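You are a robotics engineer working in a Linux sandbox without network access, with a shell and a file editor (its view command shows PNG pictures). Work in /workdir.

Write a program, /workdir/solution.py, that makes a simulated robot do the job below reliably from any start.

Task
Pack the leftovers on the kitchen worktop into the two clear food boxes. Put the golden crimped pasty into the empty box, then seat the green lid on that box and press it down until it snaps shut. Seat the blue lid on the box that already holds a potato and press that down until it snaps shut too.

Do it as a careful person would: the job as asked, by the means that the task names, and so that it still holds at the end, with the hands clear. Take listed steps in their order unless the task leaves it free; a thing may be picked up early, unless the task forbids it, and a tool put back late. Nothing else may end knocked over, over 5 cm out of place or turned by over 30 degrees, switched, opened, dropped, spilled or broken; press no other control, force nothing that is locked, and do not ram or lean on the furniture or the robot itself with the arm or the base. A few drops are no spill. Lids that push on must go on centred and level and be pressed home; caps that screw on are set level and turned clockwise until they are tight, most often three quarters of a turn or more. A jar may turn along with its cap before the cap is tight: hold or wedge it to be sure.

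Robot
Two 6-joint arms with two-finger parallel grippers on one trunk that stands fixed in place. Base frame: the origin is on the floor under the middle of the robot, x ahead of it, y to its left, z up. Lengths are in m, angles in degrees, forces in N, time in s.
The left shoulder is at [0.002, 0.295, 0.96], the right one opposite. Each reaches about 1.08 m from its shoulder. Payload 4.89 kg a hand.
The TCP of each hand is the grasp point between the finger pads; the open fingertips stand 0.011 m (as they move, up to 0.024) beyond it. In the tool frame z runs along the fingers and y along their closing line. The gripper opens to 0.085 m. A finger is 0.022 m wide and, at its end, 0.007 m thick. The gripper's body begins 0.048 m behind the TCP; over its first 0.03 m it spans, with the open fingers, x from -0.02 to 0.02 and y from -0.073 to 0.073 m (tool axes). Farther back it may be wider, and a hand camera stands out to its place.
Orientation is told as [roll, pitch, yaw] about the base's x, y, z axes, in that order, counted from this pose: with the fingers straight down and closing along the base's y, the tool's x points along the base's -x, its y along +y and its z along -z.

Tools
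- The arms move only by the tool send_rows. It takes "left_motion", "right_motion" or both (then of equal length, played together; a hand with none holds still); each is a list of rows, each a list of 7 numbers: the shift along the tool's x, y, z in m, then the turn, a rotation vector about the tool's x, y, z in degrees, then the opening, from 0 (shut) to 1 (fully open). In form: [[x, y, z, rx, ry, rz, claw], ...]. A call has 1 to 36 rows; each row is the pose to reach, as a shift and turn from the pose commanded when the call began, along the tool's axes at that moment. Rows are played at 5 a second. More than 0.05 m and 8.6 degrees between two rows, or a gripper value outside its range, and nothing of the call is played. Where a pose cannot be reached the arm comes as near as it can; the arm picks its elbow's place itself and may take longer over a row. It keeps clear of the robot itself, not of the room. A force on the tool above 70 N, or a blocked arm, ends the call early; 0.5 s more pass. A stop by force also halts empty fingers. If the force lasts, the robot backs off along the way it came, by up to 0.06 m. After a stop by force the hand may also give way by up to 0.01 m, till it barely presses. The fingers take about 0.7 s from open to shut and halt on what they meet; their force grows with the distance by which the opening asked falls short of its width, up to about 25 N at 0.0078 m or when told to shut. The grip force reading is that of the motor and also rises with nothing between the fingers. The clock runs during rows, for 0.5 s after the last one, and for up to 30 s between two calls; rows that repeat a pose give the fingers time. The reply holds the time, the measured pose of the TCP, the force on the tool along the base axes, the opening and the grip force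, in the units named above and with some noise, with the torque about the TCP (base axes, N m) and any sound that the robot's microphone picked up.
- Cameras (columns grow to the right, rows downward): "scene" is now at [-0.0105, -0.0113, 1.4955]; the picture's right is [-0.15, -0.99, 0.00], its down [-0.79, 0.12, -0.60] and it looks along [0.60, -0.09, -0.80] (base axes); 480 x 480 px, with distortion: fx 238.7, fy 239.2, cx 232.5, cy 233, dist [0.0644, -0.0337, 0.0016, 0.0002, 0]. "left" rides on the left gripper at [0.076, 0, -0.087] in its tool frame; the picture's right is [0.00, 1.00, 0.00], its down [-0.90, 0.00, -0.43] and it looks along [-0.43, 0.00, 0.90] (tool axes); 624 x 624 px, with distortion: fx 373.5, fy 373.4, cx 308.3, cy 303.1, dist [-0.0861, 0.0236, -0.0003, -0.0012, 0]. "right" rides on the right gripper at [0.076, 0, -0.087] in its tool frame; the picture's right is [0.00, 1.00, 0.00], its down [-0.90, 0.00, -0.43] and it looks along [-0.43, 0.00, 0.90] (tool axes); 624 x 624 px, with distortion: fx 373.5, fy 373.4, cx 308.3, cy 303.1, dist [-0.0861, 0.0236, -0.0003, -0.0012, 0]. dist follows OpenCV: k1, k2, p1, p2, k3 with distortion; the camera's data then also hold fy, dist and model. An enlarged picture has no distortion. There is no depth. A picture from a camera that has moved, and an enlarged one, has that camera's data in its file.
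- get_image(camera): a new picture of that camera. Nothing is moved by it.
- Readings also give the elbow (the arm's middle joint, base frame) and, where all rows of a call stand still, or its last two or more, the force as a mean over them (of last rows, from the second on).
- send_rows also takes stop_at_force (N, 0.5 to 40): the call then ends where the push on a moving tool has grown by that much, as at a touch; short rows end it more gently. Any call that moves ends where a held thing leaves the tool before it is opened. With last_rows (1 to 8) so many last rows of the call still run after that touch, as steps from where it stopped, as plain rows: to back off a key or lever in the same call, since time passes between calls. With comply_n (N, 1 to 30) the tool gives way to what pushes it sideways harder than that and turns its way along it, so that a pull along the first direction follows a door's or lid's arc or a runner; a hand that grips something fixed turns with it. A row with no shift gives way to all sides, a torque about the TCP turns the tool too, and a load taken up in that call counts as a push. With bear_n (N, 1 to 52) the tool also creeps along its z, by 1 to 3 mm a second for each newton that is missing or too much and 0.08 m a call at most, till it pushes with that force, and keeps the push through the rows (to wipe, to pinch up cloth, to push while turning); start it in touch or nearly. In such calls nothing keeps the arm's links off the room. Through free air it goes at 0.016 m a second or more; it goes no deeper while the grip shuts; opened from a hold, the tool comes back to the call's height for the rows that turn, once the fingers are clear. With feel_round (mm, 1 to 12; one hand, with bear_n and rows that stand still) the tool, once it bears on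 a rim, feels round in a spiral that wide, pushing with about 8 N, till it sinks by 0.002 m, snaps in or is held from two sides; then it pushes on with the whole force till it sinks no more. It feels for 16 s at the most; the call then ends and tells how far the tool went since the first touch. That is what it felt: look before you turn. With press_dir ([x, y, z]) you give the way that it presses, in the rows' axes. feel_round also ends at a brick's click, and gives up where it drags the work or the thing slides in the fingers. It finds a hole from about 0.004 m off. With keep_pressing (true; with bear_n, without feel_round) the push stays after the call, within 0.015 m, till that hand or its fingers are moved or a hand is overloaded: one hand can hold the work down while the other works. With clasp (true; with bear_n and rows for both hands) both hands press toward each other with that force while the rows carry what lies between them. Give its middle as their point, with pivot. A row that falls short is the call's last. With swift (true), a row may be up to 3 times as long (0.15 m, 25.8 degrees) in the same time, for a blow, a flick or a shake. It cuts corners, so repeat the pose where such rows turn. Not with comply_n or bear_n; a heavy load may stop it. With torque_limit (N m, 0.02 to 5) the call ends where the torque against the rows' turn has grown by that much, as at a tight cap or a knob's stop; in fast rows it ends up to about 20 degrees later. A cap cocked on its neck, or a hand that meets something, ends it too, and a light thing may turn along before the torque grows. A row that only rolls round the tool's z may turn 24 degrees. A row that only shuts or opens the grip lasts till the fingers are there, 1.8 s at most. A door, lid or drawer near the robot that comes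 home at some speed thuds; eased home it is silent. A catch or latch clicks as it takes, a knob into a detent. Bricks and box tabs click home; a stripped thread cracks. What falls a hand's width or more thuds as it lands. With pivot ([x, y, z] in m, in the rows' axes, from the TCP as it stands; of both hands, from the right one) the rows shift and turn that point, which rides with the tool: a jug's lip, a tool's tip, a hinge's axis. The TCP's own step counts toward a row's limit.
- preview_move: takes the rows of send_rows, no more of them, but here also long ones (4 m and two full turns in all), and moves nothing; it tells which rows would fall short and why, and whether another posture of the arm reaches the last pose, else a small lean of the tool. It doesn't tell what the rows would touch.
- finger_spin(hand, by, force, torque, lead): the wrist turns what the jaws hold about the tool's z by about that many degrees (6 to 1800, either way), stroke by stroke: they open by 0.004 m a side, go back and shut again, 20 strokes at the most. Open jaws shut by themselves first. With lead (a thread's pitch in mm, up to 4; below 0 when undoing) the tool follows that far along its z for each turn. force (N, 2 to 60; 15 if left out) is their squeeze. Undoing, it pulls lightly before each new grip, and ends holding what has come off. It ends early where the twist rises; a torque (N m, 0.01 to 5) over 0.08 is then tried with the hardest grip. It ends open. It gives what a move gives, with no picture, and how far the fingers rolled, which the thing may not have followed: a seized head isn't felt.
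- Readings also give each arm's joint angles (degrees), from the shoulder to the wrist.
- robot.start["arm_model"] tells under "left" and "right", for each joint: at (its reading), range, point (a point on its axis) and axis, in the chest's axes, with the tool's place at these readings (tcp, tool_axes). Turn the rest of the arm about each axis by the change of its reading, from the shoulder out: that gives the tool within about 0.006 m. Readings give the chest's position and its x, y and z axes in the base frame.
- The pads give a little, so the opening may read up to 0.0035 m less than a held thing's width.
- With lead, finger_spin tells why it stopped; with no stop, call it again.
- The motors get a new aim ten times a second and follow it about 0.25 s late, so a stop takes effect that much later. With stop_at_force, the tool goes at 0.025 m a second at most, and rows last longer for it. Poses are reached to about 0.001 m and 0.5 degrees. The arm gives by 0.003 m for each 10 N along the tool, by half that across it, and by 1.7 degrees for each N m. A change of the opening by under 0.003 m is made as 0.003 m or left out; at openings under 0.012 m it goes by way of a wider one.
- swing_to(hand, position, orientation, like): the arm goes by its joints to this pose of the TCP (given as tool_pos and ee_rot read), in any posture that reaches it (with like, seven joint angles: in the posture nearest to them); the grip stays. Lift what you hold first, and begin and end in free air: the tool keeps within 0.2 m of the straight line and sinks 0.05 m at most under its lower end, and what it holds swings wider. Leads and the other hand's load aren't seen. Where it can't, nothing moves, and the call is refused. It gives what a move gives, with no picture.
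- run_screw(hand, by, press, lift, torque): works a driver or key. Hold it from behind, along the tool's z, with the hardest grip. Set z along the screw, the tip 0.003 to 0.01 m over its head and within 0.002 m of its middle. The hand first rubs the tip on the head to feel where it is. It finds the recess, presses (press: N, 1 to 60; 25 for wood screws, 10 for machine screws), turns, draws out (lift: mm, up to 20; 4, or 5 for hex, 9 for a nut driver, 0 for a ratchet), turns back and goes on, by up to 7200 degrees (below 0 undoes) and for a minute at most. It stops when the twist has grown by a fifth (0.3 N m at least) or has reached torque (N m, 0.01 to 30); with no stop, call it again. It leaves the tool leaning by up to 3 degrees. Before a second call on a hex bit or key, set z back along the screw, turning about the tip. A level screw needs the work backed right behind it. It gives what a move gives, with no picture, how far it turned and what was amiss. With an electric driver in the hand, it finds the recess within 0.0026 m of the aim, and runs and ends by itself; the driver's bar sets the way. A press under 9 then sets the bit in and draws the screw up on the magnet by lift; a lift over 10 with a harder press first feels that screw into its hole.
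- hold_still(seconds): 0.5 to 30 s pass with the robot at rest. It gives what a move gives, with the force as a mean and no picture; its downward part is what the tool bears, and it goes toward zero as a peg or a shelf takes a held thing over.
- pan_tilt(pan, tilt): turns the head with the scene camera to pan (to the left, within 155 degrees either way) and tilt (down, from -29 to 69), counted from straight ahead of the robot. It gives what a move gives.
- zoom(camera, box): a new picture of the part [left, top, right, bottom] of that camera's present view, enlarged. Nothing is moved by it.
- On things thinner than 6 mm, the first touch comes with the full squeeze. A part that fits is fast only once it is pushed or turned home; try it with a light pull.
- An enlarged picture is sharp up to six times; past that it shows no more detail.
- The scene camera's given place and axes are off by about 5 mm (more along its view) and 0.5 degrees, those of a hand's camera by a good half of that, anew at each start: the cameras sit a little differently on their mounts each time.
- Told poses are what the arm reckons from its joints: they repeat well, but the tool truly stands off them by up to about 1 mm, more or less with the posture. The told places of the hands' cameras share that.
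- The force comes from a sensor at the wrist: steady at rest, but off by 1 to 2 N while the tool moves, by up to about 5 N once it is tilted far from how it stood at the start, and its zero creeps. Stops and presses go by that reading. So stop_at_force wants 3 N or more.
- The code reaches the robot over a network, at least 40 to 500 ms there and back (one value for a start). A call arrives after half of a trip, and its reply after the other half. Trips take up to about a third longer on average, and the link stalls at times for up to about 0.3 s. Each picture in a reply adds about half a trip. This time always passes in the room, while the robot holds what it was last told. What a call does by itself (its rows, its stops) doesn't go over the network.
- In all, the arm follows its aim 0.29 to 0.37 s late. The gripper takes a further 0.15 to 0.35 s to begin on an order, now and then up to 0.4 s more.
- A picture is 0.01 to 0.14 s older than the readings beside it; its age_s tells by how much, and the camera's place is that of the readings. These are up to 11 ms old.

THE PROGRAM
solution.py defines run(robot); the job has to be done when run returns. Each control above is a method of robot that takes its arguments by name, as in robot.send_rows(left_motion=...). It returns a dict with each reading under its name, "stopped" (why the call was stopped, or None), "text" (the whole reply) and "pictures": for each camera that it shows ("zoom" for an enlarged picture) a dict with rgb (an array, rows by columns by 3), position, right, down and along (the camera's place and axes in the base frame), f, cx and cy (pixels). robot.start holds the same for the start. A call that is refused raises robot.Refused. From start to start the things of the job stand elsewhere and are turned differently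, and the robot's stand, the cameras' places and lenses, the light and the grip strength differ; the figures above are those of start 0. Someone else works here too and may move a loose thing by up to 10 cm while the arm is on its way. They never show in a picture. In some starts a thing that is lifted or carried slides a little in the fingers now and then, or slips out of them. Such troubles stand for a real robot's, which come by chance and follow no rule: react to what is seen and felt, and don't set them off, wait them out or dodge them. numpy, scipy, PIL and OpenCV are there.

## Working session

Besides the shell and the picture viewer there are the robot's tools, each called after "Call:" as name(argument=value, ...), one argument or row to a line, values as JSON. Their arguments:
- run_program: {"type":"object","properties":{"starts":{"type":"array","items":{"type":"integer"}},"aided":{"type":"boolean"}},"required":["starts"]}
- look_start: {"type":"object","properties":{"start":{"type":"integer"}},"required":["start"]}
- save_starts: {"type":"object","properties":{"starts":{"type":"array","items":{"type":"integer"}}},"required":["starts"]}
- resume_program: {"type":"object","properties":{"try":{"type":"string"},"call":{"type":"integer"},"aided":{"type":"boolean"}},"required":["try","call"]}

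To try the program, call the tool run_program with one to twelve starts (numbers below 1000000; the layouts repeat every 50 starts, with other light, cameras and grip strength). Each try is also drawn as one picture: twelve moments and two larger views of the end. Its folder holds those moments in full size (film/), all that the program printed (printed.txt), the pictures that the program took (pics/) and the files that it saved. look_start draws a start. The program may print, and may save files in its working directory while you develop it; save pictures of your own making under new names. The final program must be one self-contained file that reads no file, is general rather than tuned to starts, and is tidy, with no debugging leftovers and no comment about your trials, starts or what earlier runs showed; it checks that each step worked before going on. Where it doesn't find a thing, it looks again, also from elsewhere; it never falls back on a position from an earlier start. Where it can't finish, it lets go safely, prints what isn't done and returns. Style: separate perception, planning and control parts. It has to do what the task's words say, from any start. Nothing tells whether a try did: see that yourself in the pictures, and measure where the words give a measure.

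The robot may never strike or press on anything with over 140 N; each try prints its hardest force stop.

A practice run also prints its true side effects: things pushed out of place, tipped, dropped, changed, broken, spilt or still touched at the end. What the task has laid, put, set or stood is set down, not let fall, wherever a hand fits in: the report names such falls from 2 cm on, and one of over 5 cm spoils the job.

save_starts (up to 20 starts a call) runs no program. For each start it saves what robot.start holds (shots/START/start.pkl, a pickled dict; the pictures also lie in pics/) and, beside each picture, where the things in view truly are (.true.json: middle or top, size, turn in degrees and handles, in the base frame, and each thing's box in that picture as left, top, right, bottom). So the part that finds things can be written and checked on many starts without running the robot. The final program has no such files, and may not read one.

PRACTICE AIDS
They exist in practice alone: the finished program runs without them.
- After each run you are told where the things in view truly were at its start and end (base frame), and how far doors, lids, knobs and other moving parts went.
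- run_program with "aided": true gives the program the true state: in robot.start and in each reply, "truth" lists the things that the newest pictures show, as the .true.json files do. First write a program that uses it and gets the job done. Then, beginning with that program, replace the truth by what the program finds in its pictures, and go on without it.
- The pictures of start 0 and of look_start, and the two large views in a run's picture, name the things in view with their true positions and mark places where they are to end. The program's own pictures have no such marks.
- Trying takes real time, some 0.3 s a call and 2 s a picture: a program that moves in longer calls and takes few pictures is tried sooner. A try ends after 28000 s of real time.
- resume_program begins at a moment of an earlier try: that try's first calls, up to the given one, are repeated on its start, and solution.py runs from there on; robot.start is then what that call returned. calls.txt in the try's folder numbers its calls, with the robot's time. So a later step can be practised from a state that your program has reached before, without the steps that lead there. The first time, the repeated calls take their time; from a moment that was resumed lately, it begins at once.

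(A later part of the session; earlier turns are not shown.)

View /tmp/m.png

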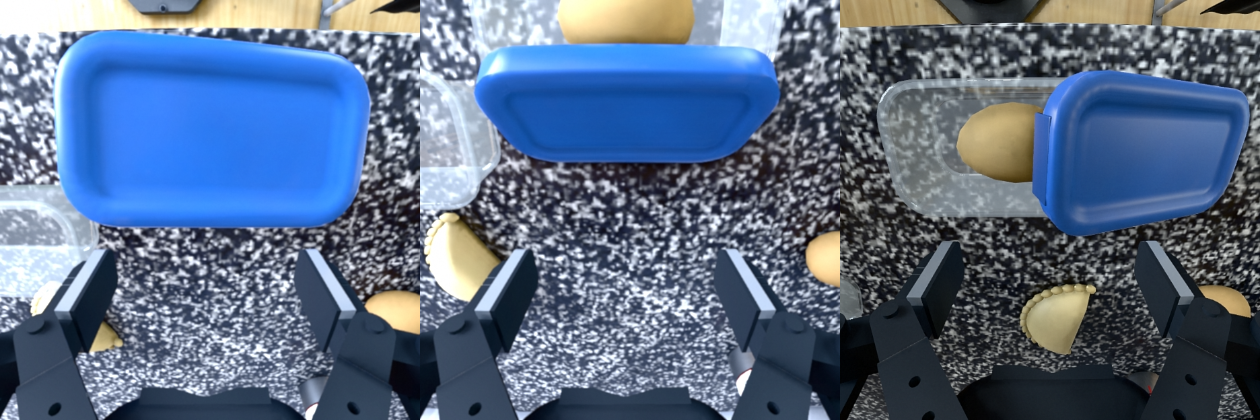

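```bash
cd /workdir; cat dev/build.sh; wc -l src/*.py; cat src/a_head.py src/b1_view.py
```

```text
#!/bin/sh
# usage: build.sh [dev files...]   (no arguments: the final program)
cd /workdir
cat src/*.py "$@" > solution.py
  126 src/a_head.py
   84 src/b1_view.py
  306 src/b2_plan.py
  403 src/c_plan.py
  135 src/d_arm.py
  455 src/e_job.py
 1509 total
"""Pack the pasty into the empty food box, then snap the green and the blue lid shut.

The file has four parts: shared geometry, perception (pictures to poses), planning (poses
to grasps and paths) and control (the arms and the steps of the job). Poses are 4 x 4
matrices in the base frame; lengths are in metres and angles in degrees.
"""
from dataclasses import dataclass
from functools import cache, partial
from itertools import combinations, cycle, product
from typing import NamedTuple

import cv2
import numpy as np
from scipy.ndimage import gaussian_filter1d
from scipy.optimize import least_squares
from scipy.spatial.transform import Rotation

# ======================================================================================
# Geometry
# ======================================================================================

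WORKTOP = 0.93                  # standard height; every grasp feels for the true one
TRAVEL_HEIGHT = WORKTOP + 0.13  # of the TCP: loads clear the boxes, the wrist the cupboards

BOX_HEIGHT = 0.061              # a box's frame lies in the middle of its foot, x lengthwise
BOX_HALF = (0.081, 0.045)
BOX_CORNER = 0.026

LID_HALF = (0.085, 0.049)       # a lid's frame lies in the middle of its top, x lengthwise
LID_HEIGHT = 0.027              # from its top to the ends of the tabs that it stands on
LID_SKIRT = 0.017
LID_RECESS = 0.004
LID_RIM_WIDTH = 0.012
LID_SEAT = BOX_HEIGHT + 0.0083  # height of a lid's top when it lies loose on a box

PASTY_WIDTH = 0.069             # its frame lies in the middle of its foot, y to the crimp

FULL_OPENING = 0.085
FINGER_HALF_WIDTH = 0.011
FINGERS_DOWN = np.diag([-1.0, 1.0, -1.0, 1.0])
HAND_CAMERA = np.array([0.076, 0.0, -0.087])


def shift(x=0.0, y=0.0, z=0.0):
    pose = np.eye(4)
    pose[:3, 3] = x, y, z
    return pose


def turn(x=0.0, y=0.0, z=0.0):
    """The pose that turns by a rotation vector."""
    pose = np.eye(4)
    pose[:3, :3] = cv2.Rodrigues(np.radians([x, y, z]))[0]
    return pose


def apply(pose, points):
    return np.asarray(points) @ pose[:3, :3].T + pose[:3, 3]


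def relative(frame, pose):
    """The pose as seen from the frame."""
    return np.linalg.solve(frame, pose)


def at_height(pose, height):
    return shift(z=height - pose[2, 3]) @ pose


def yaw_of(pose):
    return np.degrees(np.arctan2(pose[1, 0] - pose[0, 1], pose[0, 0] + pose[1, 1]))


def levelled(pose):
    """The level pose at the same place whose x points the same way."""
    return shift(*pose[:3, 3]) @ turn(z=np.degrees(np.arctan2(pose[1, 0], pose[0, 0])))


def tilt_of(pose):
    return np.degrees(np.arccos(np.clip(pose[2, 2], -1.0, 1.0)))


def slanted(pose):
    return 4.0 < tilt_of(pose) < 176.0


def overturned(pose):
    return pose[2, 2] < 0.0


def rotation_vector(pose):
    return Rotation.from_matrix(pose[:3, :3]).as_rotvec(degrees=True)


def apart(first, second):
    """Level distance between two poses."""
    return np.linalg.norm(first[:2, 3] - second[:2, 3])


def fingertip_reach(gap):
    """How far the fingertips stand beyond the TCP: they swing on arcs as they close."""
    return -0.0335 + np.sqrt(0.0585 ** 2 - (gap / 2 - 0.0055) ** 2)


def finger_solids(gap):
    """Corners of the two fingers and of their two linkages, in the tool's frame."""
    pad, tip = gap / 2, fingertip_reach(gap)
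    finger = [(0.011, pad, tip), (0.011, pad + 0.007, tip), (0.007, pad + 0.015, tip - 0.012),
              (0.014, pad + 0.019, tip - 0.05), (0.014, pad, tip - 0.05)]
    linkage = [(0.014, pad, tip - 0.038), (0.007, pad + 0.029, tip - 0.034),
               (0.007, 0.068, -0.058), (0.02, 0.05, -0.07), (0.02, min(pad, 0.03), -0.06)]
    return np.array([[(sx * x, sy * y, z) for x, y, z in part for sx in (1, -1)]
                     for part in (finger, linkage) for sy in (1, -1)])


def filled(corners):
    """The corners of a convex body together with the midpoints between them."""
    return ((corners[:, None] + corners) / 2).reshape(-1, 3)


def outside_box(points, box):
    """How far points lie outside the rim of a box as seen from above; negative inside."""
    beyond = abs(apply(np.linalg.inv(box), points)[:, :2]) - BOX_HALF + BOX_CORNER
    return np.linalg.norm(beyond.clip(0), axis=1) - BOX_CORNER


# ======================================================================================
# Perception
# ======================================================================================

class View:
    """A picture together with the camera that took it."""

    def __init__(self, rgb, pose, focal, centre, distortion=(0.0,) * 5):
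        self.rgb, self.pose = rgb, pose
        self.matrix = np.array([[focal[0], 0, centre[0]], [0, focal[1], centre[1]], [0, 0, 1.0]])
        self.distortion = np.array(distortion, float)
        self.hidden = np.zeros(rgb.shape[:2], np.uint8)

    @classmethod
    def of(cls, picture, correction=np.eye(4)):
        pose = shift(*picture["position"])
        axes = np.transpose([picture["right"], picture["down"], picture["along"]])
        pose[:3, :3] = Rotation.from_matrix(axes).as_matrix()
        return cls(np.asarray(picture["rgb"], np.uint8), pose @ correction,
                   (picture["f"], picture.get("fy", picture["f"])),
                   (picture["cx"], picture["cy"]), picture.get("dist", (0.0,) * 5))

    def project(self, points):
        local = (np.asarray(points) - self.pose[:3, 3]) @ self.pose[:3, :3]
        x, y = np.moveaxis(local[..., :2] / np.maximum(local[..., 2:], 0.005), -1, 0)
        k1, k2, p1, p2, k3 = self.distortion
        r2 = np.minimum(x * x + y * y, 2.0)
        radial = 1 + r2 * (k1 + r2 * (k2 + r2 * k3)) + 2 * (p1 * y + p2 * x)
        bent = np.stack([x * radial + p2 * r2, y * radial + p1 * r2], -1)
        return bent * self.matrix.diagonal()[:2] + self.matrix[:2, 2]

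    def hide(self, points):
        """Ignore what lies behind a convex body."""
        cover(self.hidden, self.project(points))

    def on_plane(self, pixels, height, correction=np.eye(4)):
        """Where the rays through the pixels meet a level plane."""
        pixels = np.asarray(pixels, float).reshape(-1, 1, 2)
        flat = cv2.undistortPoints(pixels, self.matrix, self.distortion).reshape(-1, 2)
        pose = self.pose @ correction
        rays = np.c_[flat, np.ones(len(flat))] @ pose[:3, :3].T
        return pose[:3, 3] + rays * ((height - pose[2, 3]) / rays[:, 2:])


def cover(mask, pixels):
    """Mark all that lies between the pixels, and a little more."""
    hull = cv2.convexHull(pixels.astype(np.int32))
    cv2.fillConvexPoly(mask, hull, 1)
    cv2.polylines(mask, [hull], True, 1, thickness=9)


def sample(image, pixels, outside=np.nan):
    return cv2.remap(image, np.asarray(pixels, np.float32), None, cv2.INTER_LINEAR,
                     borderValue=(outside,) * 3)


def mount_correction(views):
    """How a hand camera really sits: the worktop's speckles must agree between its views."""
    sift, matcher = cv2.SIFT_create(2500), cv2.BFMatcher(crossCheck=True)
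    features = [sift.detectAndCompute(view.rgb, None) for view in views]
    pairs = []
    for (one, (keys, codes)), (other, (other_keys, other_codes)) in combinations(
            zip(views, features), 2):
        pixels = np.array([(keys[match.queryIdx].pt, other_keys[match.trainIdx].pt)
                           for match in matcher.match(codes, other_codes)])
        misfit = one.on_plane(pixels[:, 0], WORKTOP) - other.on_plane(pixels[:, 1], WORKTOP)
        pixels = pixels[np.linalg.norm(misfit, axis=1) < 0.02]
        if len(pixels):
            pairs.append((one, other, pixels))

    def correction(values):
        return shift(*values[:3] / 1000) @ turn(*values[3:])

    def residuals(values):
        mount = correction(values)
        misfits = [(one.on_plane(pixels[:, 0], WORKTOP, mount)
                    - other.on_plane(pixels[:, 1], WORKTOP, mount))[:, :2].ravel() * 1000
                   for one, other, pixels in pairs]
        return np.concatenate([*misfits, values * np.repeat([0.05, 0.5], 3)])

    fit = least_squares(residuals, np.zeros(6), loss="soft_l1", f_scale=0.3)
    return correction(fit.x)
```

```bash
cd /workdir; cat src/b2_plan.py
```

```text
def ramp(values, low, high):
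    return np.clip((values - low) / (high - low), 0, 1)


class Overhead:
    """Views from one place, redrawn to scale on a level plane around a centre point."""

    def __init__(self, views, centre, half_size, scale):
        self.eye, self.height, self.scale = views[0].pose[:3, 3], centre[2], scale
        self.corner = np.asarray(centre[:2]) - half_size
        columns, rows = (2 * np.broadcast_to(half_size, 2) / scale).astype(int)
        x, y = np.meshgrid(np.arange(columns), np.arange(rows))
        ground = np.dstack([x * scale, y * scale, 0 * x]) + [*self.corner, self.height]
        self.rgb = np.full((rows, columns, 3), np.nan, np.float32)
        for view in views:
            shown = np.where(view.hidden[..., None], np.nan, view.rgb).astype(np.float32)
            drawn = sample(shown, view.project(ground))
            self.rgb = np.where(np.isnan(self.rgb), drawn, self.rgb)
        self.seen = ~np.isnan(self.rgb[..., 0])
        self.rgb = self.balanced(self.rgb)
        self.cues = {}

    def speckles(self, rgb):
        """The picture without the worktop's speckles, and their contrast."""
        coarse, fine = (cv2.GaussianBlur(rgb, (0, 0), size / self.scale) for size in (0.004, 0.001))
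        return coarse, abs(fine - coarse)

    def balanced(self, rgb):
        """Colours in which the worktop's speckles are grey and its white ones read 1."""
        coarse, contrast = self.speckles(rgb)
        busy = cv2.blur(np.nan_to_num(contrast.min(axis=2)), (round(0.02 / self.scale),) * 2)
        speckled = (busy >= np.percentile(busy[self.seen], 70)) & ~np.isnan(contrast[..., 0])
        cast, middle = np.median(contrast[speckled], axis=0), np.median(coarse[speckled], axis=0)
        rgb = (rgb - middle) * (cast.mean() / cast) + middle.mean()
        return np.nan_to_num(rgb / np.percentile(rgb[speckled], 90)).clip(0, None)

    def project(self, points):
        rays = np.asarray(points) - self.eye
        ground = self.eye[:2] + rays[..., :2] * (self.height - self.eye[2]) / rays[..., 2:]
        return (ground - self.corner) / self.scale

    def disc(self, radius):
        size = 2 * max(1, round(radius / self.scale)) + 1
        return cv2.getStructuringElement(cv2.MORPH_ELLIPSE, (size, size))

    def cue(self, colour):
        """A map that is about 1 higher on a thing of that colour than on the worktop."""
        if colour in self.cues:
            return self.cues[colour]
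        rgb = cv2.GaussianBlur(self.rgb, (0, 0), 0.7)
        red, green, blue = cv2.split(rgb)
        bright = np.maximum(np.maximum(red, green), blue)
        usable = cv2.erode(self.seen.astype(np.uint8), np.ones((5, 5))) > 0
        if colour == "clear":  # milky plastic veils the black speckles behind it
            cue = 3.0 * np.sqrt(rgb.min(axis=2) + 0.1)
        elif colour == "golden":
            cue = ramp((red - blue) / (bright + 0.1), 0.04, 0.2) * ramp(green, 0.3, 0.7)
            cue = cv2.morphologyEx(cue, cv2.MORPH_CLOSE, self.disc(0.003))
        else:
            own, other = (green, blue) if colour == "green" else (blue, green)
            cue = ramp((own - np.maximum(red, other)) / (bright + 0.2), 0.02, 0.18)
        self.cues[colour] = np.where(usable, cue, np.nan).astype(np.float32)
        return self.cues[colour]


class BareWorktop:
    """Where the worktop's speckles show, or nothing but the things of the job hides them."""

    def __init__(self, overhead, places):
        contrast = overhead.speckles(overhead.rgb)[1].min(axis=2)
        busy = cv2.medianBlur(np.uint8(np.clip(1000 * contrast, 0, 255)), 15)
        bare = np.uint8(busy > 0.28 * np.percentile(busy[overhead.seen], 85))
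        for thing, place in places.items():
            cover(bare, overhead.project(apply(place, thing.solid)))
        bare = cv2.morphologyEx(bare, cv2.MORPH_CLOSE, overhead.disc(0.005))
        inside, outside = (cv2.distanceTransform(part, cv2.DIST_L2, 3) for part in (bare, 1 - bare))
        self.overhead, self.distances = overhead, (inside - outside) * overhead.scale

    def margin(self, points):
        """How far points keep from clutter and edges, going by the ground under or behind them."""
        under = (points[:, :2] - self.overhead.corner) / self.overhead.scale
        return sample(self.distances, [under, self.overhead.project(points)], -0.1).max(axis=0).min()


def rounded_ring(half_length, half_width, radius, height):
    angles = np.radians(np.linspace(0, 90, 7))
    x = half_length - radius + radius * np.cos(angles)
    y = half_width - radius + radius * np.sin(angles)
    return np.concatenate([np.c_[sx * x, sy * y, np.full(7, height)]
                           for sx, sy in product((1, -1), repeat=2)])


def half_moon(half_length, back, front, height):
    angles = np.radians(np.linspace(0, 180, 19))
    return np.c_[half_length * np.cos(angles), back + (front - back) * np.sin(angles),
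                 np.full(19, height)]


@dataclass(frozen=True, eq=False)
class Thing:
    """What one of the things of the job looks like."""
    name: str
    colour: str
    solid: np.ndarray       # corners of its convex shape
    rests: tuple            # poses in which it may lie over the origin, the usual one first
    widest: float = 0.0     # height of its widest part in its frame
    period: int = 180       # of its rotational symmetry
    ragged: float = 0.0     # how far its edge strays from that shape
    tab_tips: int = 0       # so many of the last corners stand out from the body on thin tabs

    def turned(self, start, end):
        """The least turn about the upright that makes it look at the start as at the end."""
        yaw = yaw_of(relative(levelled(start), levelled(end)))
        return (yaw + self.period / 2) % self.period - self.period / 2


BOX_SOLID = np.concatenate([rounded_ring(*BOX_HALF, BOX_CORNER, BOX_HEIGHT - 0.0015),
                            rounded_ring(0.071, 0.035, 0.016, 0.0)])
LID_SOLID = np.concatenate([rounded_ring(*LID_HALF, 0.030, -0.003),
                            rounded_ring(*LID_HALF, 0.030, -LID_SKIRT),
                            list(product((-0.085, 0.085), (-0.025, 0.025), (-LID_HEIGHT,)))])
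PASTY_SOLID = np.concatenate([half_moon(0.059, -0.0345, 0.035, 0.002),
                              half_moon(0.061, -0.035, 0.037, 0.009),
                              half_moon(0.050, -0.031, 0.028, 0.021),
                              half_moon(0.037, -0.025, 0.018, 0.030),
                              half_moon(0.023, -0.017, 0.007, 0.037)])

ON_THE_WORKTOP = shift(z=WORKTOP)
ACROSS_A_BOX = shift(z=WORKTOP + BOX_HEIGHT)
PASTY_RESTS = (ON_THE_WORKTOP, shift(z=WORKTOP + 0.033) @ turn(x=180.0), ACROSS_A_BOX)
ON_ITS_BACK = ON_THE_WORKTOP @ turn(x=180.0)
LID_RESTS = (shift(z=WORKTOP + LID_HEIGHT), shift(z=WORKTOP + LID_SEAT), ON_ITS_BACK)

PASTY = Thing("pasty", "golden", PASTY_SOLID, PASTY_RESTS, 0.009, period=360, ragged=0.002)
PASTY_BOX = Thing("box for the pasty", "clear", BOX_SOLID, (ON_THE_WORKTOP,), BOX_HEIGHT)
POTATO_BOX = Thing("box with the potato", "clear", BOX_SOLID, (ON_THE_WORKTOP,), BOX_HEIGHT)
GREEN_LID = Thing("green lid", "green", LID_SOLID, LID_RESTS, tab_tips=4)
BLUE_LID = Thing("blue lid", "blue", LID_SOLID, LID_RESTS, tab_tips=4)
BOXES = (PASTY_BOX, POTATO_BOX)
LIDS = (GREEN_LID, BLUE_LID)


def silhouette(overhead, thing, pose, count):
    """Evenly spaced points of the shape that form its outline, and the outward normals there."""
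    pixels = overhead.project(apply(pose, thing.solid))
    hull = cv2.convexHull(pixels.astype(np.float32), returnPoints=False)[:, 0]
    on_tab = hull >= len(pixels) - thing.tab_tips
    real_edges = on_tab == np.roll(on_tab, -1)
    start, end = hull[real_edges], np.roll(hull, -1)[real_edges]
    lengths = np.linalg.norm(pixels[end] - pixels[start], axis=1)
    along = (np.arange(count) + 0.5) * lengths.sum() / count
    side = np.searchsorted(lengths.cumsum(), along)
    left = ((lengths.cumsum()[side] - along) / lengths[side])[:, None]
    points = left * thing.solid[start[side]] + (1 - left) * thing.solid[end[side]]
    tangents = (pixels[end] - pixels[start])[side] / lengths[side, None]
    return points, tangents[:, ::-1] * [1, -1]


@dataclass
class Sighting:
    pose: np.ndarray
    support: float  # share of the outline that lies on an edge in the picture
    visible: float  # share of the outline that could be seen at all

    @property
    def agreement(self):
        return self.support / max(self.visible, 0.25)

    @property
    def convincing(self):
        return self.agreement >= 0.66


NOTHING = Sighting(np.eye(4), 0.0, 0.0)

ON_THE_LEVEL = (20, 20, 0, 0, 0, 20)  # play along x, y, z in mm and about x, y, z in degrees
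AT_ANY_SLANT = (20, 20, 20, 20, 20, 20)
HELD_BY_THE_RIM = (10, 0.1, 0.03, 10, 2, 0.1)
HELD_ACROSS = (10, 0.1, 0.03, 0.1, 10, 0.1)


def sunk(thing, pose):
    """How deep a thing's lowest corner would lie under the worktop."""
    return WORKTOP - apply(pose, thing.solid)[:, 2].min()


def fit_outline(overhead, thing, pose, play=ON_THE_LEVEL, pivot=(0.0, 0.0, 0.0), grounded=False):
    """Move a shape, with this much play about the pivot, till its outline lies on edges."""
    def moved(values):
        change = values[:6] * play
        there = pose @ shift(*(pivot + change[:3] / 1000)) @ turn(*change[3:]) @ shift(*-pivot)
        return shift(z=sunk(thing, there)) @ there if grounded else there

    def misfit(values):
        travelled = (overhead.project(apply(moved(values), points)) - pixels) * normals
        swell = 2.5 * np.tanh(values[6])  # blur makes things look a little larger or smaller
        return travelled.sum(axis=2).mean(axis=1) + swell - edges

    def residuals(values):
        return np.r_[weights * span / 4 * np.arctan(misfit(values) / (span / 4)), values]

    pivot, best = np.asarray(pivot), np.zeros(7)
    for reach in (0.014, 0.007, 0.004, 0.0025):
        outline = silhouette(overhead, thing, moved(best), 512)
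        points, normals = (part.reshape(64, 8, -1) for part in outline)
        pixels = overhead.project(apply(moved(best), points))
        span = max(3.0, reach / overhead.scale)
        edges, weights, visible = falling_edges(overhead.cue(thing.colour), pixels, normals, span)
        best = least_squares(residuals, best, method="lm", xtol=1e-4).x
    on_edge = abs(misfit(best)) < max(2.0, thing.ragged / overhead.scale)
    return Sighting(moved(best), np.mean(weights * on_edge), visible.mean())


def falling_edges(cue, pixels, normals, span):
    """For each piece of an outline: how far out the cue falls, how clearly, and if it is seen."""
    blur, offsets = max(1.2, span / 5), np.arange(-2 * span, 2 * span, 0.25)
    across = pixels.reshape(-1, 1, 2) + offsets[:, None] * normals.reshape(-1, 1, 2)
    strips = sample(cue, across).reshape(*pixels.shape[:2], -1).min(axis=1)
    falls = -gaussian_filter1d(strips, 4 * blur, order=1, truncate=2.5) * 10 * blur
    visible = ~np.isnan(falls[:, len(offsets) // 2])
    falls = np.nan_to_num(falls) * (abs(offsets) <= span) * visible[:, None]
    return offsets[falls.argmax(axis=1)], ramp(falls.max(axis=1), 0.1, 0.4), visible


def search(overhead, thing, rest, tries=5):
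    """The few places where the thing seems most likely to lie in this way."""
    cue = overhead.cue(thing.colour)
    smooth = cv2.morphologyEx(np.nan_to_num(cue, nan=9.0), cv2.MORPH_OPEN, overhead.disc(0.005))
    smooth[np.isnan(cue)] = np.nan
    margin, side = 0.008 / overhead.scale, 0.25 * (overhead.eye[2] - rest[2, 3])
    nudges = np.array(list(product(np.arange(-side / 2, side / 2, 0.008), repeat=2)))
    far_corner = overhead.corner + np.array(cue.shape[::-1]) * overhead.scale
    guesses = []
    for x, y, yaw in product(*map(np.arange, overhead.corner, far_corner, (side, side)),
                             range(0, thing.period, 12)):
        pose = shift(x, y) @ turn(z=yaw) @ rest
        points, normals = silhouette(overhead, thing, pose, 32)
        pixels = overhead.project(apply(pose, points)) + nudges[:, None] / overhead.scale
        falls = sample(smooth, pixels - margin * normals) - sample(smooth, pixels + margin * normals)
        scores = np.clip(np.nan_to_num(falls), -0.3, 0.8).mean(axis=1)
        guesses.append((scores.max(), shift(*nudges[scores.argmax()]) @ pose))
    guesses.sort(key=lambda guess: -guess[0])
    tried = []
    for _, pose in guesses:
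        if all(apart(pose, other) > 0.04 or abs(thing.turned(pose, other)) > 120 for other in tried):
            tried.append(pose)
        if len(tried) == tries:
            break
    return [fit_outline(overhead, thing, pose) for pose in tried]


def best_of(sightings):
    return max(sightings, key=lambda sighting: sighting.support, default=NOTHING)


def fit_slanted(overhead, thing, guesses):
    """The best sighting of a thing that may lean on another, starting from rough guesses."""
    fit = partial(fit_outline, overhead, thing, play=AT_ANY_SLANT, grounded=thing is PASTY)
    sightings = []
    for pose in guesses:
        sight = pose[:3, 3] - overhead.eye
        rough = fit(shift(*sight * max(0.0, sunk(thing, pose)) / sight[2]) @ pose)
        sighting = fit(rough.pose)
        sighting.support -= 0.01 * max(0.0, sunk(thing, sighting.pose)) / overhead.scale
        sightings.append(sighting)
    return best_of(sightings)


def food_in(overhead, box):
    """How strongly golden the middle of a box looks: food reads over 1, a stain below it less."""
    spots = overhead.project(apply(box, rounded_ring(0.015, 0.008, 0.008, 0.04)))
    red, _, blue = np.nan_to_num(sample(overhead.rgb, spots[None])).mean(axis=(0, 1))
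    return (red - blue) / 0.3


def recognise_box(overhead, box, places):
    """The boxes are told apart by their last places or, at first, by their contents."""
    sightings = search(overhead, box, ON_THE_WORKTOP)
    if box in places:
        return best_of(sighting for sighting in sightings
                       if box is min(BOXES, key=lambda other: apart(places[other], sighting.pose)))
    first = best_of(sightings)
    second = best_of(sighting for sighting in sightings if apart(sighting.pose, first.pose) > 0.08)
    pair = sorted((first, second), key=lambda sighting: food_in(overhead, sighting.pose))
    return pair[BOXES.index(box)] if second.support > 0.5 else NOTHING


def recognise(overhead, thing, rests, places):
    """The best sighting of a thing, slanted only where that fits clearly better."""
    if thing in BOXES:
        return recognise_box(overhead, thing, places)
    sightings = [best_of(search(overhead, thing, rest)) for rest in rests]
    level = best_of(sightings)
    if level.agreement >= 0.85:
        return level
    slants = [turn(x=-40), turn(), turn(x=40)]
    aslant = fit_slanted(overhead, thing, level.pose @ slants)
    if thing in LIDS and aslant.support > 0.2:  # its outline is nearly the same either way up
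        upright = best_of(sighting for sighting in sightings if not overturned(sighting.pose))
        flipped = aslant.pose @ shift(z=-LID_SKIRT) @ turn(x=180.0)
        aslant = best_of([aslant, fit_slanted(overhead, thing, [flipped, *upright.pose @ slants])])
        if aslant.agreement < 0.8:
            return level
    return aslant if aslant.support > level.support + 0.1 else level
```

```bash
cd /workdir; cat src/c_plan.py
```

```text
# ======================================================================================
# Planning
# ======================================================================================

HOVER = 0.025        # the last of every approach goes straight down
RIM_OPENING = 0.03   # with which the fingers straddle a lid's rim


class Posture(NamedTuple):
    heading: float  # of the upright plane in which the arm lies
    spare: float    # reach that is left over
    height: float   # of the wrist
    twist: float    # of the hand


class ArmModel:
    """Closed-form posture of one arm, elbow up, with lengths from the robot's own model."""

    REACH_MARGIN = 0.006
    TWIST_MARGIN = 8.0

    def __init__(self, model, chest):
        points = np.array(model["point"])
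        self.shoulder = points[0] + chest
        self.inward = -np.sign(self.shoulder[1])
        across, wrist_axis, hand_axis = np.array(model["axis"])[[1, 5, 6]]
        links = np.diff(points[2:5], axis=0)
        self.reach = np.linalg.norm(np.cross(links, across), axis=1).sum() - self.REACH_MARGIN
        self.offset = abs((points[6] - points[0]) @ across)
        self.wrist = abs((points[6] - points[4]) @ wrist_axis)
        self.hand = abs((model["tcp"] - points[5]) @ hand_axis)
        self.twist_limit = model["range"][6][1] - self.TWIST_MARGIN
        self.ceiling = TRAVEL_HEIGHT + self.hand + 0.008
        self.bumps = []      # postures in which the arm has met something
        self.worktop = None  # its bare part, once that has been seen

    def posture(self, pose):
        axis = pose[:3, 2]
        centre = pose[:3, 3] - self.hand * axis - self.shoulder
        sidestep = np.arcsin(min(1.0, self.offset / np.hypot(*centre[:2])))
        heading = np.arctan2(centre[1], centre[0]) - self.inward * sidestep
        normal = np.array([-np.sin(heading), np.cos(heading), 0.0])
        link = np.cross(axis, normal)
        link /= np.linalg.norm(link)
        wrist = centre - self.wrist * link - self.inward * self.offset * normal
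        twist = np.arctan2(-pose[:3, 1] @ link, -pose[:3, 0] @ link)
        return Posture(np.degrees(heading), self.reach - np.linalg.norm(wrist),
                       self.shoulder[2] + wrist[2], np.degrees(twist))

    def strain(self, pose):
        """Cost of a pose: infinite out of reach, high with the forearm low, high or swung out."""
        heading, spare, height, twist = self.posture(pose)
        blocked = any(abs(heading - bump.heading) < 3.0 and height < bump.height + 0.015
                      for bump in self.bumps)
        if blocked or spare < 0 or abs(twist) > self.twist_limit:
            return np.inf
        outward = max(0.0, -self.inward * heading - 7.0)
        low = max(0.0, WORKTOP + 0.21 - height)
        if low and self.worktop:
            wrist = shift(*self.shoulder[:2], height) @ turn(z=heading) @ shift(self.reach - spare)
            underside = apply(wrist, [(-back, 0.0, -0.05) for back in (0.0, 0.05, 0.1, 0.15)])
            low *= 1.0 + 50.0 * max(0.0, 0.05 - self.worktop.margin(underside))
        cramped = max(0.0, 0.02 - spare) + low
        reared = max(0.0, height - pose[2, 3] + TRAVEL_HEIGHT - self.ceiling)
        return 2.0 * outward + 200.0 * (cramped + reared) + abs(twist) / 90.0 + self.reach - spare

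    def drawn_in(self, pose, spare=0.002):
        """The pose, shifted toward the shoulder and down as far as it takes to reach it with the
        wrist under the cupboards."""
        inward = self.shoulder[:2] - pose[:2, 3]
        step = shift(*(0.004 * inward / np.linalg.norm(inward)))
        for _ in range(150):
            if self.posture(pose).spare > spare:
                break
            pose = step @ pose
        return shift(z=min(0.0, self.ceiling - self.posture(pose).height)) @ pose

    def rest_pose(self):
        """High up: out of the head's view of the worktop and above the other arm's wrist."""
        return shift(0.37, -self.inward * 0.21, 1.44) @ FINGERS_DOWN

    def above(self, spot):
        """An easy pose at the travel height over a spot, or as near to it as the arm gets."""
        pose = self.drawn_in(at_height(spot, TRAVEL_HEIGHT) @ FINGERS_DOWN, spare=0.05)
        return pose @ turn(z=-self.posture(pose).heading)

    def path(self, start, end, step):
        """Poses on the straight line from start to end that stay within the wrist's range."""
        leans, yaws = [], []
        for pose in (start, end):
            upright = pose @ FINGERS_DOWN
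            heading = self.posture(pose).heading
            yaws.append(heading + (yaw_of(upright) - heading + 180.0) % 360.0 - 180.0)
            leans.append(rotation_vector(upright @ turn(z=-yaws[-1])))
        way = end[:3, 3] - start[:3, 3]
        angle = abs(yaws[1] - yaws[0]) + np.linalg.norm(leans[1] - leans[0])
        count = max(1, int(np.ceil(max(np.linalg.norm(way) / step, angle / min(8.0, 1000 * step)))))
        return [shift(*(start[:3, 3] + part * way))
                @ turn(*(leans[0] + part * (leans[1] - leans[0])))
                @ turn(z=yaws[0] + part * (yaws[1] - yaws[0])) @ FINGERS_DOWN
                for part in np.arange(1, count + 1) / count]


def viewpoint(model, target):
    """A tool pose from which the hand's camera sees the whole target, lying crosswise."""
    options = []
    for flip, lean in product((90.0, -90.0), (0.0, 10.0, 20.0, 30.0, 40.0)):
        outward = target[:2, 3] - model.shoulder[:2]
        outward /= np.linalg.norm(outward)
        facing = turn(z=yaw_of(target) + flip)
        if lean > 10.0:
            facing = turn(z=np.degrees(np.arctan2(outward[1], outward[0])))
        pose = turn(lean * outward[1], -lean * outward[0]) @ facing @ FINGERS_DOWN
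        pose = at_height(pose, TRAVEL_HEIGHT)
        camera, sight = apply(pose, HAND_CAMERA), pose[:3, :3] @ [-0.18, 0.0, 1.0]
        seen = camera + sight * (target[2, 3] - camera[2]) / sight[2]
        pose = shift(*(target[:2, 3] - seen[:2])) @ pose
        reached = model.drawn_in(pose)
        options.append((model.strain(reached) + 0.3 * lean + 300.0 * apart(pose, reached), reached))
    return min(options, key=lambda option: option[0])[1]


def calibration_viewpoints(model, spot):
    """Tool poses, turned against each other, that look down on the same patch."""
    return [model.above(spot) @ turn(z=yaw) @ shift(x=back, z=drop)
            for yaw, back, drop in ((80.0, -0.02, 0.0), (0.0, 0.02, 0.03), (0.0, -0.04, 0.0),
                                    (-80.0, -0.02, 0.0))]


def pinch(gap, flip, pitch):
    """A tool pose that pinches along y over the origin, its lowest corner at height zero."""
    pose = turn(y=pitch) @ turn(z=flip) @ FINGERS_DOWN
    low_side = -np.clip(1.5 * pose[2, 0], -1.0, 1.0)
    middle = apply(pose, [low_side * FINGER_HALF_WIDTH, 0.0, fingertip_reach(gap)])
    lowest = apply(pose, finger_solids(gap)[0])[:, 2].min()
    return shift(-middle[0], -middle[1], -lowest) @ pose


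def lean_of(tool):
    return tilt_of(tool @ FINGERS_DOWN)


def footprint(thing, place):
    """The level frame on the worktop under the middle of a thing, however it lies."""
    frame = at_height(levelled(place), WORKTOP)
    corners = apply(relative(frame, place), thing.solid)[:, :2]
    return frame @ shift(*(corners.min(axis=0) + corners.max(axis=0)) / 2)


def by_the_tab(end, flip, pitch):
    """A hold on one of the tabs of a lid that lies on its back."""
    tab = turn(x=180.0) @ shift(end * (LID_HALF[0] - 0.001), 0.0, 0.01)
    return tab @ turn(z=90.0) @ pinch(0.0, flip, pitch)


def backed(lid, grasp, places):
    """Whether a lid has firm ground under a grasp, so that a touch there does not tip it."""
    if sunk(lid, places[lid]) > -0.01:
        return not slanted(places[lid])
    tips = apply(grasp, [(0.0, 0.0, fingertip_reach(LID_RIM_WIDTH))])
    overhang = min(outside_box(tips, places[box])[0] for box in BOXES)
    return overhang < (0.0 if slanted(places[lid]) else 0.008)


def grasps_on(thing, places):
    """Tool poses that grip a thing, with their costs; leaning and off-centre ones reach farther."""
    place = places[thing]
    for flip, pitch in product((0, 180), range(-30, 31, 6)):
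        if thing in LIDS and overturned(place):
            yield from ((place @ by_the_tab(end, flip, pitch), 0.0) for end in (1, -1))
        elif thing in LIDS:
            for side, along in product((1, -1), (0.0, -0.02, 0.02, -0.04, 0.04)):
                rim = shift(along, side * (LID_HALF[1] - LID_RIM_WIDTH / 2), -LID_RECESS)
                grasp = place @ rim @ pinch(LID_RIM_WIDTH, flip, pitch)
                yield grasp, 200.0 * abs(along) + 15.0 * (not backed(thing, grasp, places))
        elif not slanted(place):
            base = apply(place, (0.0, 0.0, PASTY.widest))[2] - PASTY.widest
            tips = WORKTOP if base < WORKTOP + 0.005 else base + 0.0025
            yield at_height(footprint(PASTY, place), tips) @ pinch(PASTY_WIDTH, flip, pitch), 0.0


def obstacles(places, thing):
    """The tops of the boxes and lids around a thing."""
    return [at_height(levelled(pose), apply(pose, other.solid)[:, 2].max() + 0.0035)
            for other, pose in places.items() if other not in (thing, PASTY)]


@cache
def finger_points(gap):
    return np.unique(np.concatenate([filled(solid) for solid in finger_solids(gap)]), axis=0)


def in_the_way(tops, points, margin):
    return any((outside_box(points[points[:, 2] < top[2, 3]], top) < margin).any() for top in tops)


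def access_cost(model, tool, gap, tops=()):
    """Cost of coming down on a pose: infinite if it is out of reach or a top is in the way."""
    hand = apply(tool, finger_points(gap))
    if in_the_way(tops, hand, 0.004):
        return np.inf
    if hand[:, 2].min() < WORKTOP or apply(tool, HAND_CAMERA)[2] < WORKTOP + BOX_HEIGHT + 0.025:
        return np.inf
    return max(model.strain(tool), model.strain(shift(z=HOVER) @ tool)) + 0.25 * lean_of(tool)


def hub_of(places):
    """The middle of the things: by way of it the hands miss the taller clutter around them."""
    return shift(*np.mean([pose[:3, 3] for pose in places.values()], axis=0))


def hooked(seat, hold, aside, roll, depth):
    """The tool's pose with a lid tipped about its held side, that deep over the box's rim."""
    side = np.sign(hold[1, 3])
    hinge = shift(0.0, side * BOX_HALF[1], -LID_SKIRT)
    lift = BOX_HEIGHT + LID_SKIRT - LID_SEAT - depth
    return seat @ shift(0.0, side * aside, lift) @ hinge @ turn(x=-side * roll) @ relative(hinge, hold)


def peek_pose(thing, seat, hold):
    """A tool pose from which the camera sees the box past the load; a lid has to keep aside."""
    if thing is PASTY:
        return shift(z=HOVER) @ seat @ hold
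    return seat @ shift(y=-0.065 * np.sign(hold[1, 3]), z=LID_HEIGHT + 0.005) @ hold


def best_seat(model, thing, hold, box, places):
    """The cost and the pose of the easier of the two ways round to let a thing go at a box."""
    options = []
    for half_turn in (0, 180):
        seat = places[box] @ shift(z=BOX_HEIGHT if thing is PASTY else LID_SEAT) @ turn(z=half_turn)
        cost = abs(yaw_of(relative(levelled(places[thing]), seat))) / 90.0
        if thing is PASTY:
            seat = seat @ relative(footprint(PASTY, places[PASTY]), places[PASTY])
            tools = [seat @ hold]
        else:
            tools = [hooked(seat, hold, 0.008, 9.0, 0.003), hooked(seat, hold, -0.005, 0.0, 0.003)]
            cost += 40.0 * apart(seat @ shift(y=-hold[1, 3]), hub_of(places))
        cost += max(access_cost(model, tool, 0.0) + 0.1 * lean_of(tool) for tool in tools)
        options.append((cost, seat))
    return min(options, key=lambda option: option[0])


class Transfer(NamedTuple):
    cost: float = np.inf
    side: str = ""
    grasp: np.ndarray = None
    hold: np.ndarray = None  # the tool's pose in the thing's frame


def plan_grasp(models, thing, places, working, later_cost):
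    """The best arm and grasp for a thing and for what follows; the working arm is preferred."""
    tops = obstacles(places, thing)
    gap = FULL_OPENING if thing is PASTY else RIM_OPENING
    options = [Transfer()]
    for (side, model), (grasp, cost) in product(models.items(), grasps_on(thing, places)):
        cost += access_cost(model, grasp, gap, tops) + 1.5 * (side != working)
        if np.isfinite(cost):
            hold = relative(places[thing], grasp)
            options.append(Transfer(cost + later_cost(model, hold), side, grasp, hold))
    return min(options, key=lambda option: option.cost)


def plan_transfer(models, thing, box, places, working):
    """How a thing goes best to its box."""
    return plan_grasp(models, thing, places, working,
                      lambda model, hold: best_seat(model, thing, hold, box, places)[0])


def plan_slide(models, lid, way, places, working):
    """How a lid, alone or with its box, is best gripped to be taken along a way."""
    return plan_grasp(models, lid, places, working,
                      lambda model, hold: access_cost(model, way @ places[lid] @ hold, RIM_OPENING))


def turning_over(lid, hold, count):
    """Poses, seen from where it lay on its back, of a lid that is turned about its length just
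    clear of the worktop, till it will tip over onto the same spot."""
    way, poses = np.sign(hold[1, 2]), []
    for part in np.linspace(0.0, 1.0, count):
        pose = shift(y=-way * part * LID_HALF[1]) @ turn(x=way * part * 114.0)
        poses.append(shift(z=-sunk(lid, ON_ITS_BACK @ pose) - 0.003) @ pose)
    return np.array(poses)


@cache
def ways_to_turn(lid):
    """The holds that begin with the camera on top, with the tool's poses and the points swept."""
    wrist = [rounded_ring(0.04, 0.04, 0.04, -back)[::3] for back in np.arange(0.08, 0.27, 0.03)]
    camera = HAND_CAMERA + list(product((-0.022, 0.022), repeat=3))
    hand = np.concatenate([*finger_solids(RIM_OPENING), *wrist, camera])
    ways = []
    for end, (flip, pitch) in product((1, -1), ((0, 62.0), (180, -62.0))):
        hold = by_the_tab(end, flip, pitch)
        poses = turning_over(lid, hold, 5)
        body = np.concatenate([lid.solid, lid.solid * (0.3, 1.0, 1.0), apply(hold, hand)])
        ways.append((hold, poses[::2] @ hold, np.concatenate([apply(at, body) for at in poses])))
    return ways


def plan_turn(models, lid, places, worktop, margin):
    """The best arm and hold to turn over a lid where it lies on its back."""
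    place, tops, options = places[lid], obstacles(places, lid), [Transfer()]
    corners = apply(place, lid.solid)
    room = worktop.margin(corners)
    if slanted(place) or sunk(lid, place) < -0.01 or room < margin + 0.02:
        return Transfer()
    for hold, tools, swept in ways_to_turn(lid):
        tools, swept = place @ tools, apply(place, swept)
        low = swept[swept[:, 2] < WORKTOP + BOX_HEIGHT]
        if in_the_way(tops, swept - (0.0, 0.0, 0.005), margin) or worktop.margin(low) < margin:
            continue
        crowding = 100.0 * max(0.0, 0.05 - worktop.margin(swept)) + 40.0 * max(0.0, 0.09 - room)
        for side, model in models.items():
            cost = crowding + max(map(model.strain, tools))
            if cost < 14.0 - 300.0 * margin:
                options.append(Transfer(cost, side, place @ hold, hold))
    return min(options, key=lambda option: option.cost)


def plan_clearing(models, lid, places, worktop, working):
    """Where to take a lid that lies on its back, to have room for turning it over, and how."""
    lying = at_height(levelled(places[lid]), 0.0) @ ON_ITS_BACK
    middle, steps = (hub_of(places) - lying)[:2, 3], np.arange(-0.3, 0.31, 0.03)
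    spots = [shift(*middle + (x, y)) @ lying @ turn(z=yaw)
             for x, y, yaw in product(steps, steps, range(-90, 90, 12))]
    costs = [plan_turn(models, lid, {**places, lid: spot}, worktop, 0.02).cost
             + 5.0 * apart(spot, lying) for spot in spots]
    for best in np.argsort(costs)[:20]:
        carry = plan_slide(models, lid, spots[best] @ np.linalg.inv(places[lid]), places, working)
        if np.isfinite(costs[best] + carry.cost):
            return spots[best], carry
    return None, Transfer()


class Stroke(NamedTuple):
    cost: float = np.inf
    side: str = ""
    opening: float = 0.0
    start: np.ndarray = None
    way: np.ndarray = None


def stances(thing, frame, corners):
    """Ways to set the fingers that move a thing along the frame's x, with openings and costs.
    A lid is drawn by its recess. Behind the pasty, spread fingers keep it on course, while shut
    ones pass closer by a box when edge on, and take the forearm aside when tipped sideways."""
    ahead, _, up = apply(np.linalg.inv(frame), corners).T
    for pitch in range(-20, 41, 10):
        if thing in LIDS:
            recess = shift(ahead.max() - 0.026, 0.0, LID_HEIGHT - LID_RECESS)
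            yield from ((frame @ recess @ pinch(0.0, flip, pitch), 0.0, 0.0) for flip in (0, 180))
            continue
        spread = product([0.04], (0, 180), [0], [0.0], [0.0])
        edge_on = product([0.0], (90, -90), [0], (0.0, -0.01, 0.01, -0.02, 0.02), [10.0])
        tipped = product([0.0], (0, 180), (-30, -20, 20, 30), [0.0], [12.0])
        for opening, flip, roll, aside, cost in (*spread, *edge_on, *tipped):
            fingers = shift(z=0.004 + 0.0001 * abs(roll)) @ turn(x=roll) @ pinch(opening, flip, pitch)
            front, _, height = apply(fingers, finger_points(opening)).T[..., None]
            behind = (front - ahead)[height < up + 0.003].max() + 0.006
            yield frame @ shift(-behind, aside) @ fingers, opening, cost + 200.0 * abs(aside)


def plan_stroke(models, thing, box, places, working):
    """How to shift a thing that lies too far away, or too near a box, to where it can be gripped."""
    foot, tops = footprint(thing, places[thing]), obstacles(places, thing)
    corners = apply(places[thing], thing.solid)
    body = filled(corners[cv2.convexHull(np.float32(corners[:, :2]), returnPoints=False)[:, 0]])
    if thing is PASTY:
        headings, distances = yaw_of(places[box]) + np.arange(0, 360, 15), (0.03, 0.06, 0.09, 0.12)
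    else:
        headings, distances = yaw_of(foot) + np.arange(0, 360, 90), (0.02, 0.04)

    def room(way):
        return min(outside_box(body + way, top).min() for top in tops)

    options = [Stroke()]
    for heading in headings:
        frame = shift(*foot[:3, 3]) @ turn(z=heading)
        for distance in distances:
            ways = np.outer(np.linspace(0.0, distance, 5), frame[:3, 0])
            if min(map(room, ways)) < min(0.005, room(0.0) - 0.002):
                break
            shifted = {**places, thing: shift(*ways[-1]) @ at_height(foot, thing.rests[0][2, 3])}
            then = plan_transfer(models, thing, box, shifted, working).cost + 30.0 * distance
            if then >= min(option.cost for option in options):
                continue
            for side, (start, opening, cost) in product(models, stances(thing, frame, corners)):
                cost += then + max(access_cost(models[side], shift(*way) @ start, opening, tops)
                                   for way in ways)
                options.append(Stroke(cost, side, opening, start, ways[-1]))
    return min(options, key=lambda option: option.cost)


def plan_press(model, lid, tool):
    """A tool pose with the shut fingers in the middle of a seated lid, turned little from now."""
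    middle = at_height(levelled(lid), WORKTOP + LID_SEAT - LID_RECESS)
    options = [middle @ turn(z=yaw) @ pinch(0.0, 0, pitch)
               for yaw, pitch in product(range(0, 360, 15), range(-30, 31, 5))]
    return min(options, key=lambda pose: access_cost(model, pose, 0.0)
               + np.linalg.norm(rotation_vector(relative(tool, pose))) / 60.0)
```

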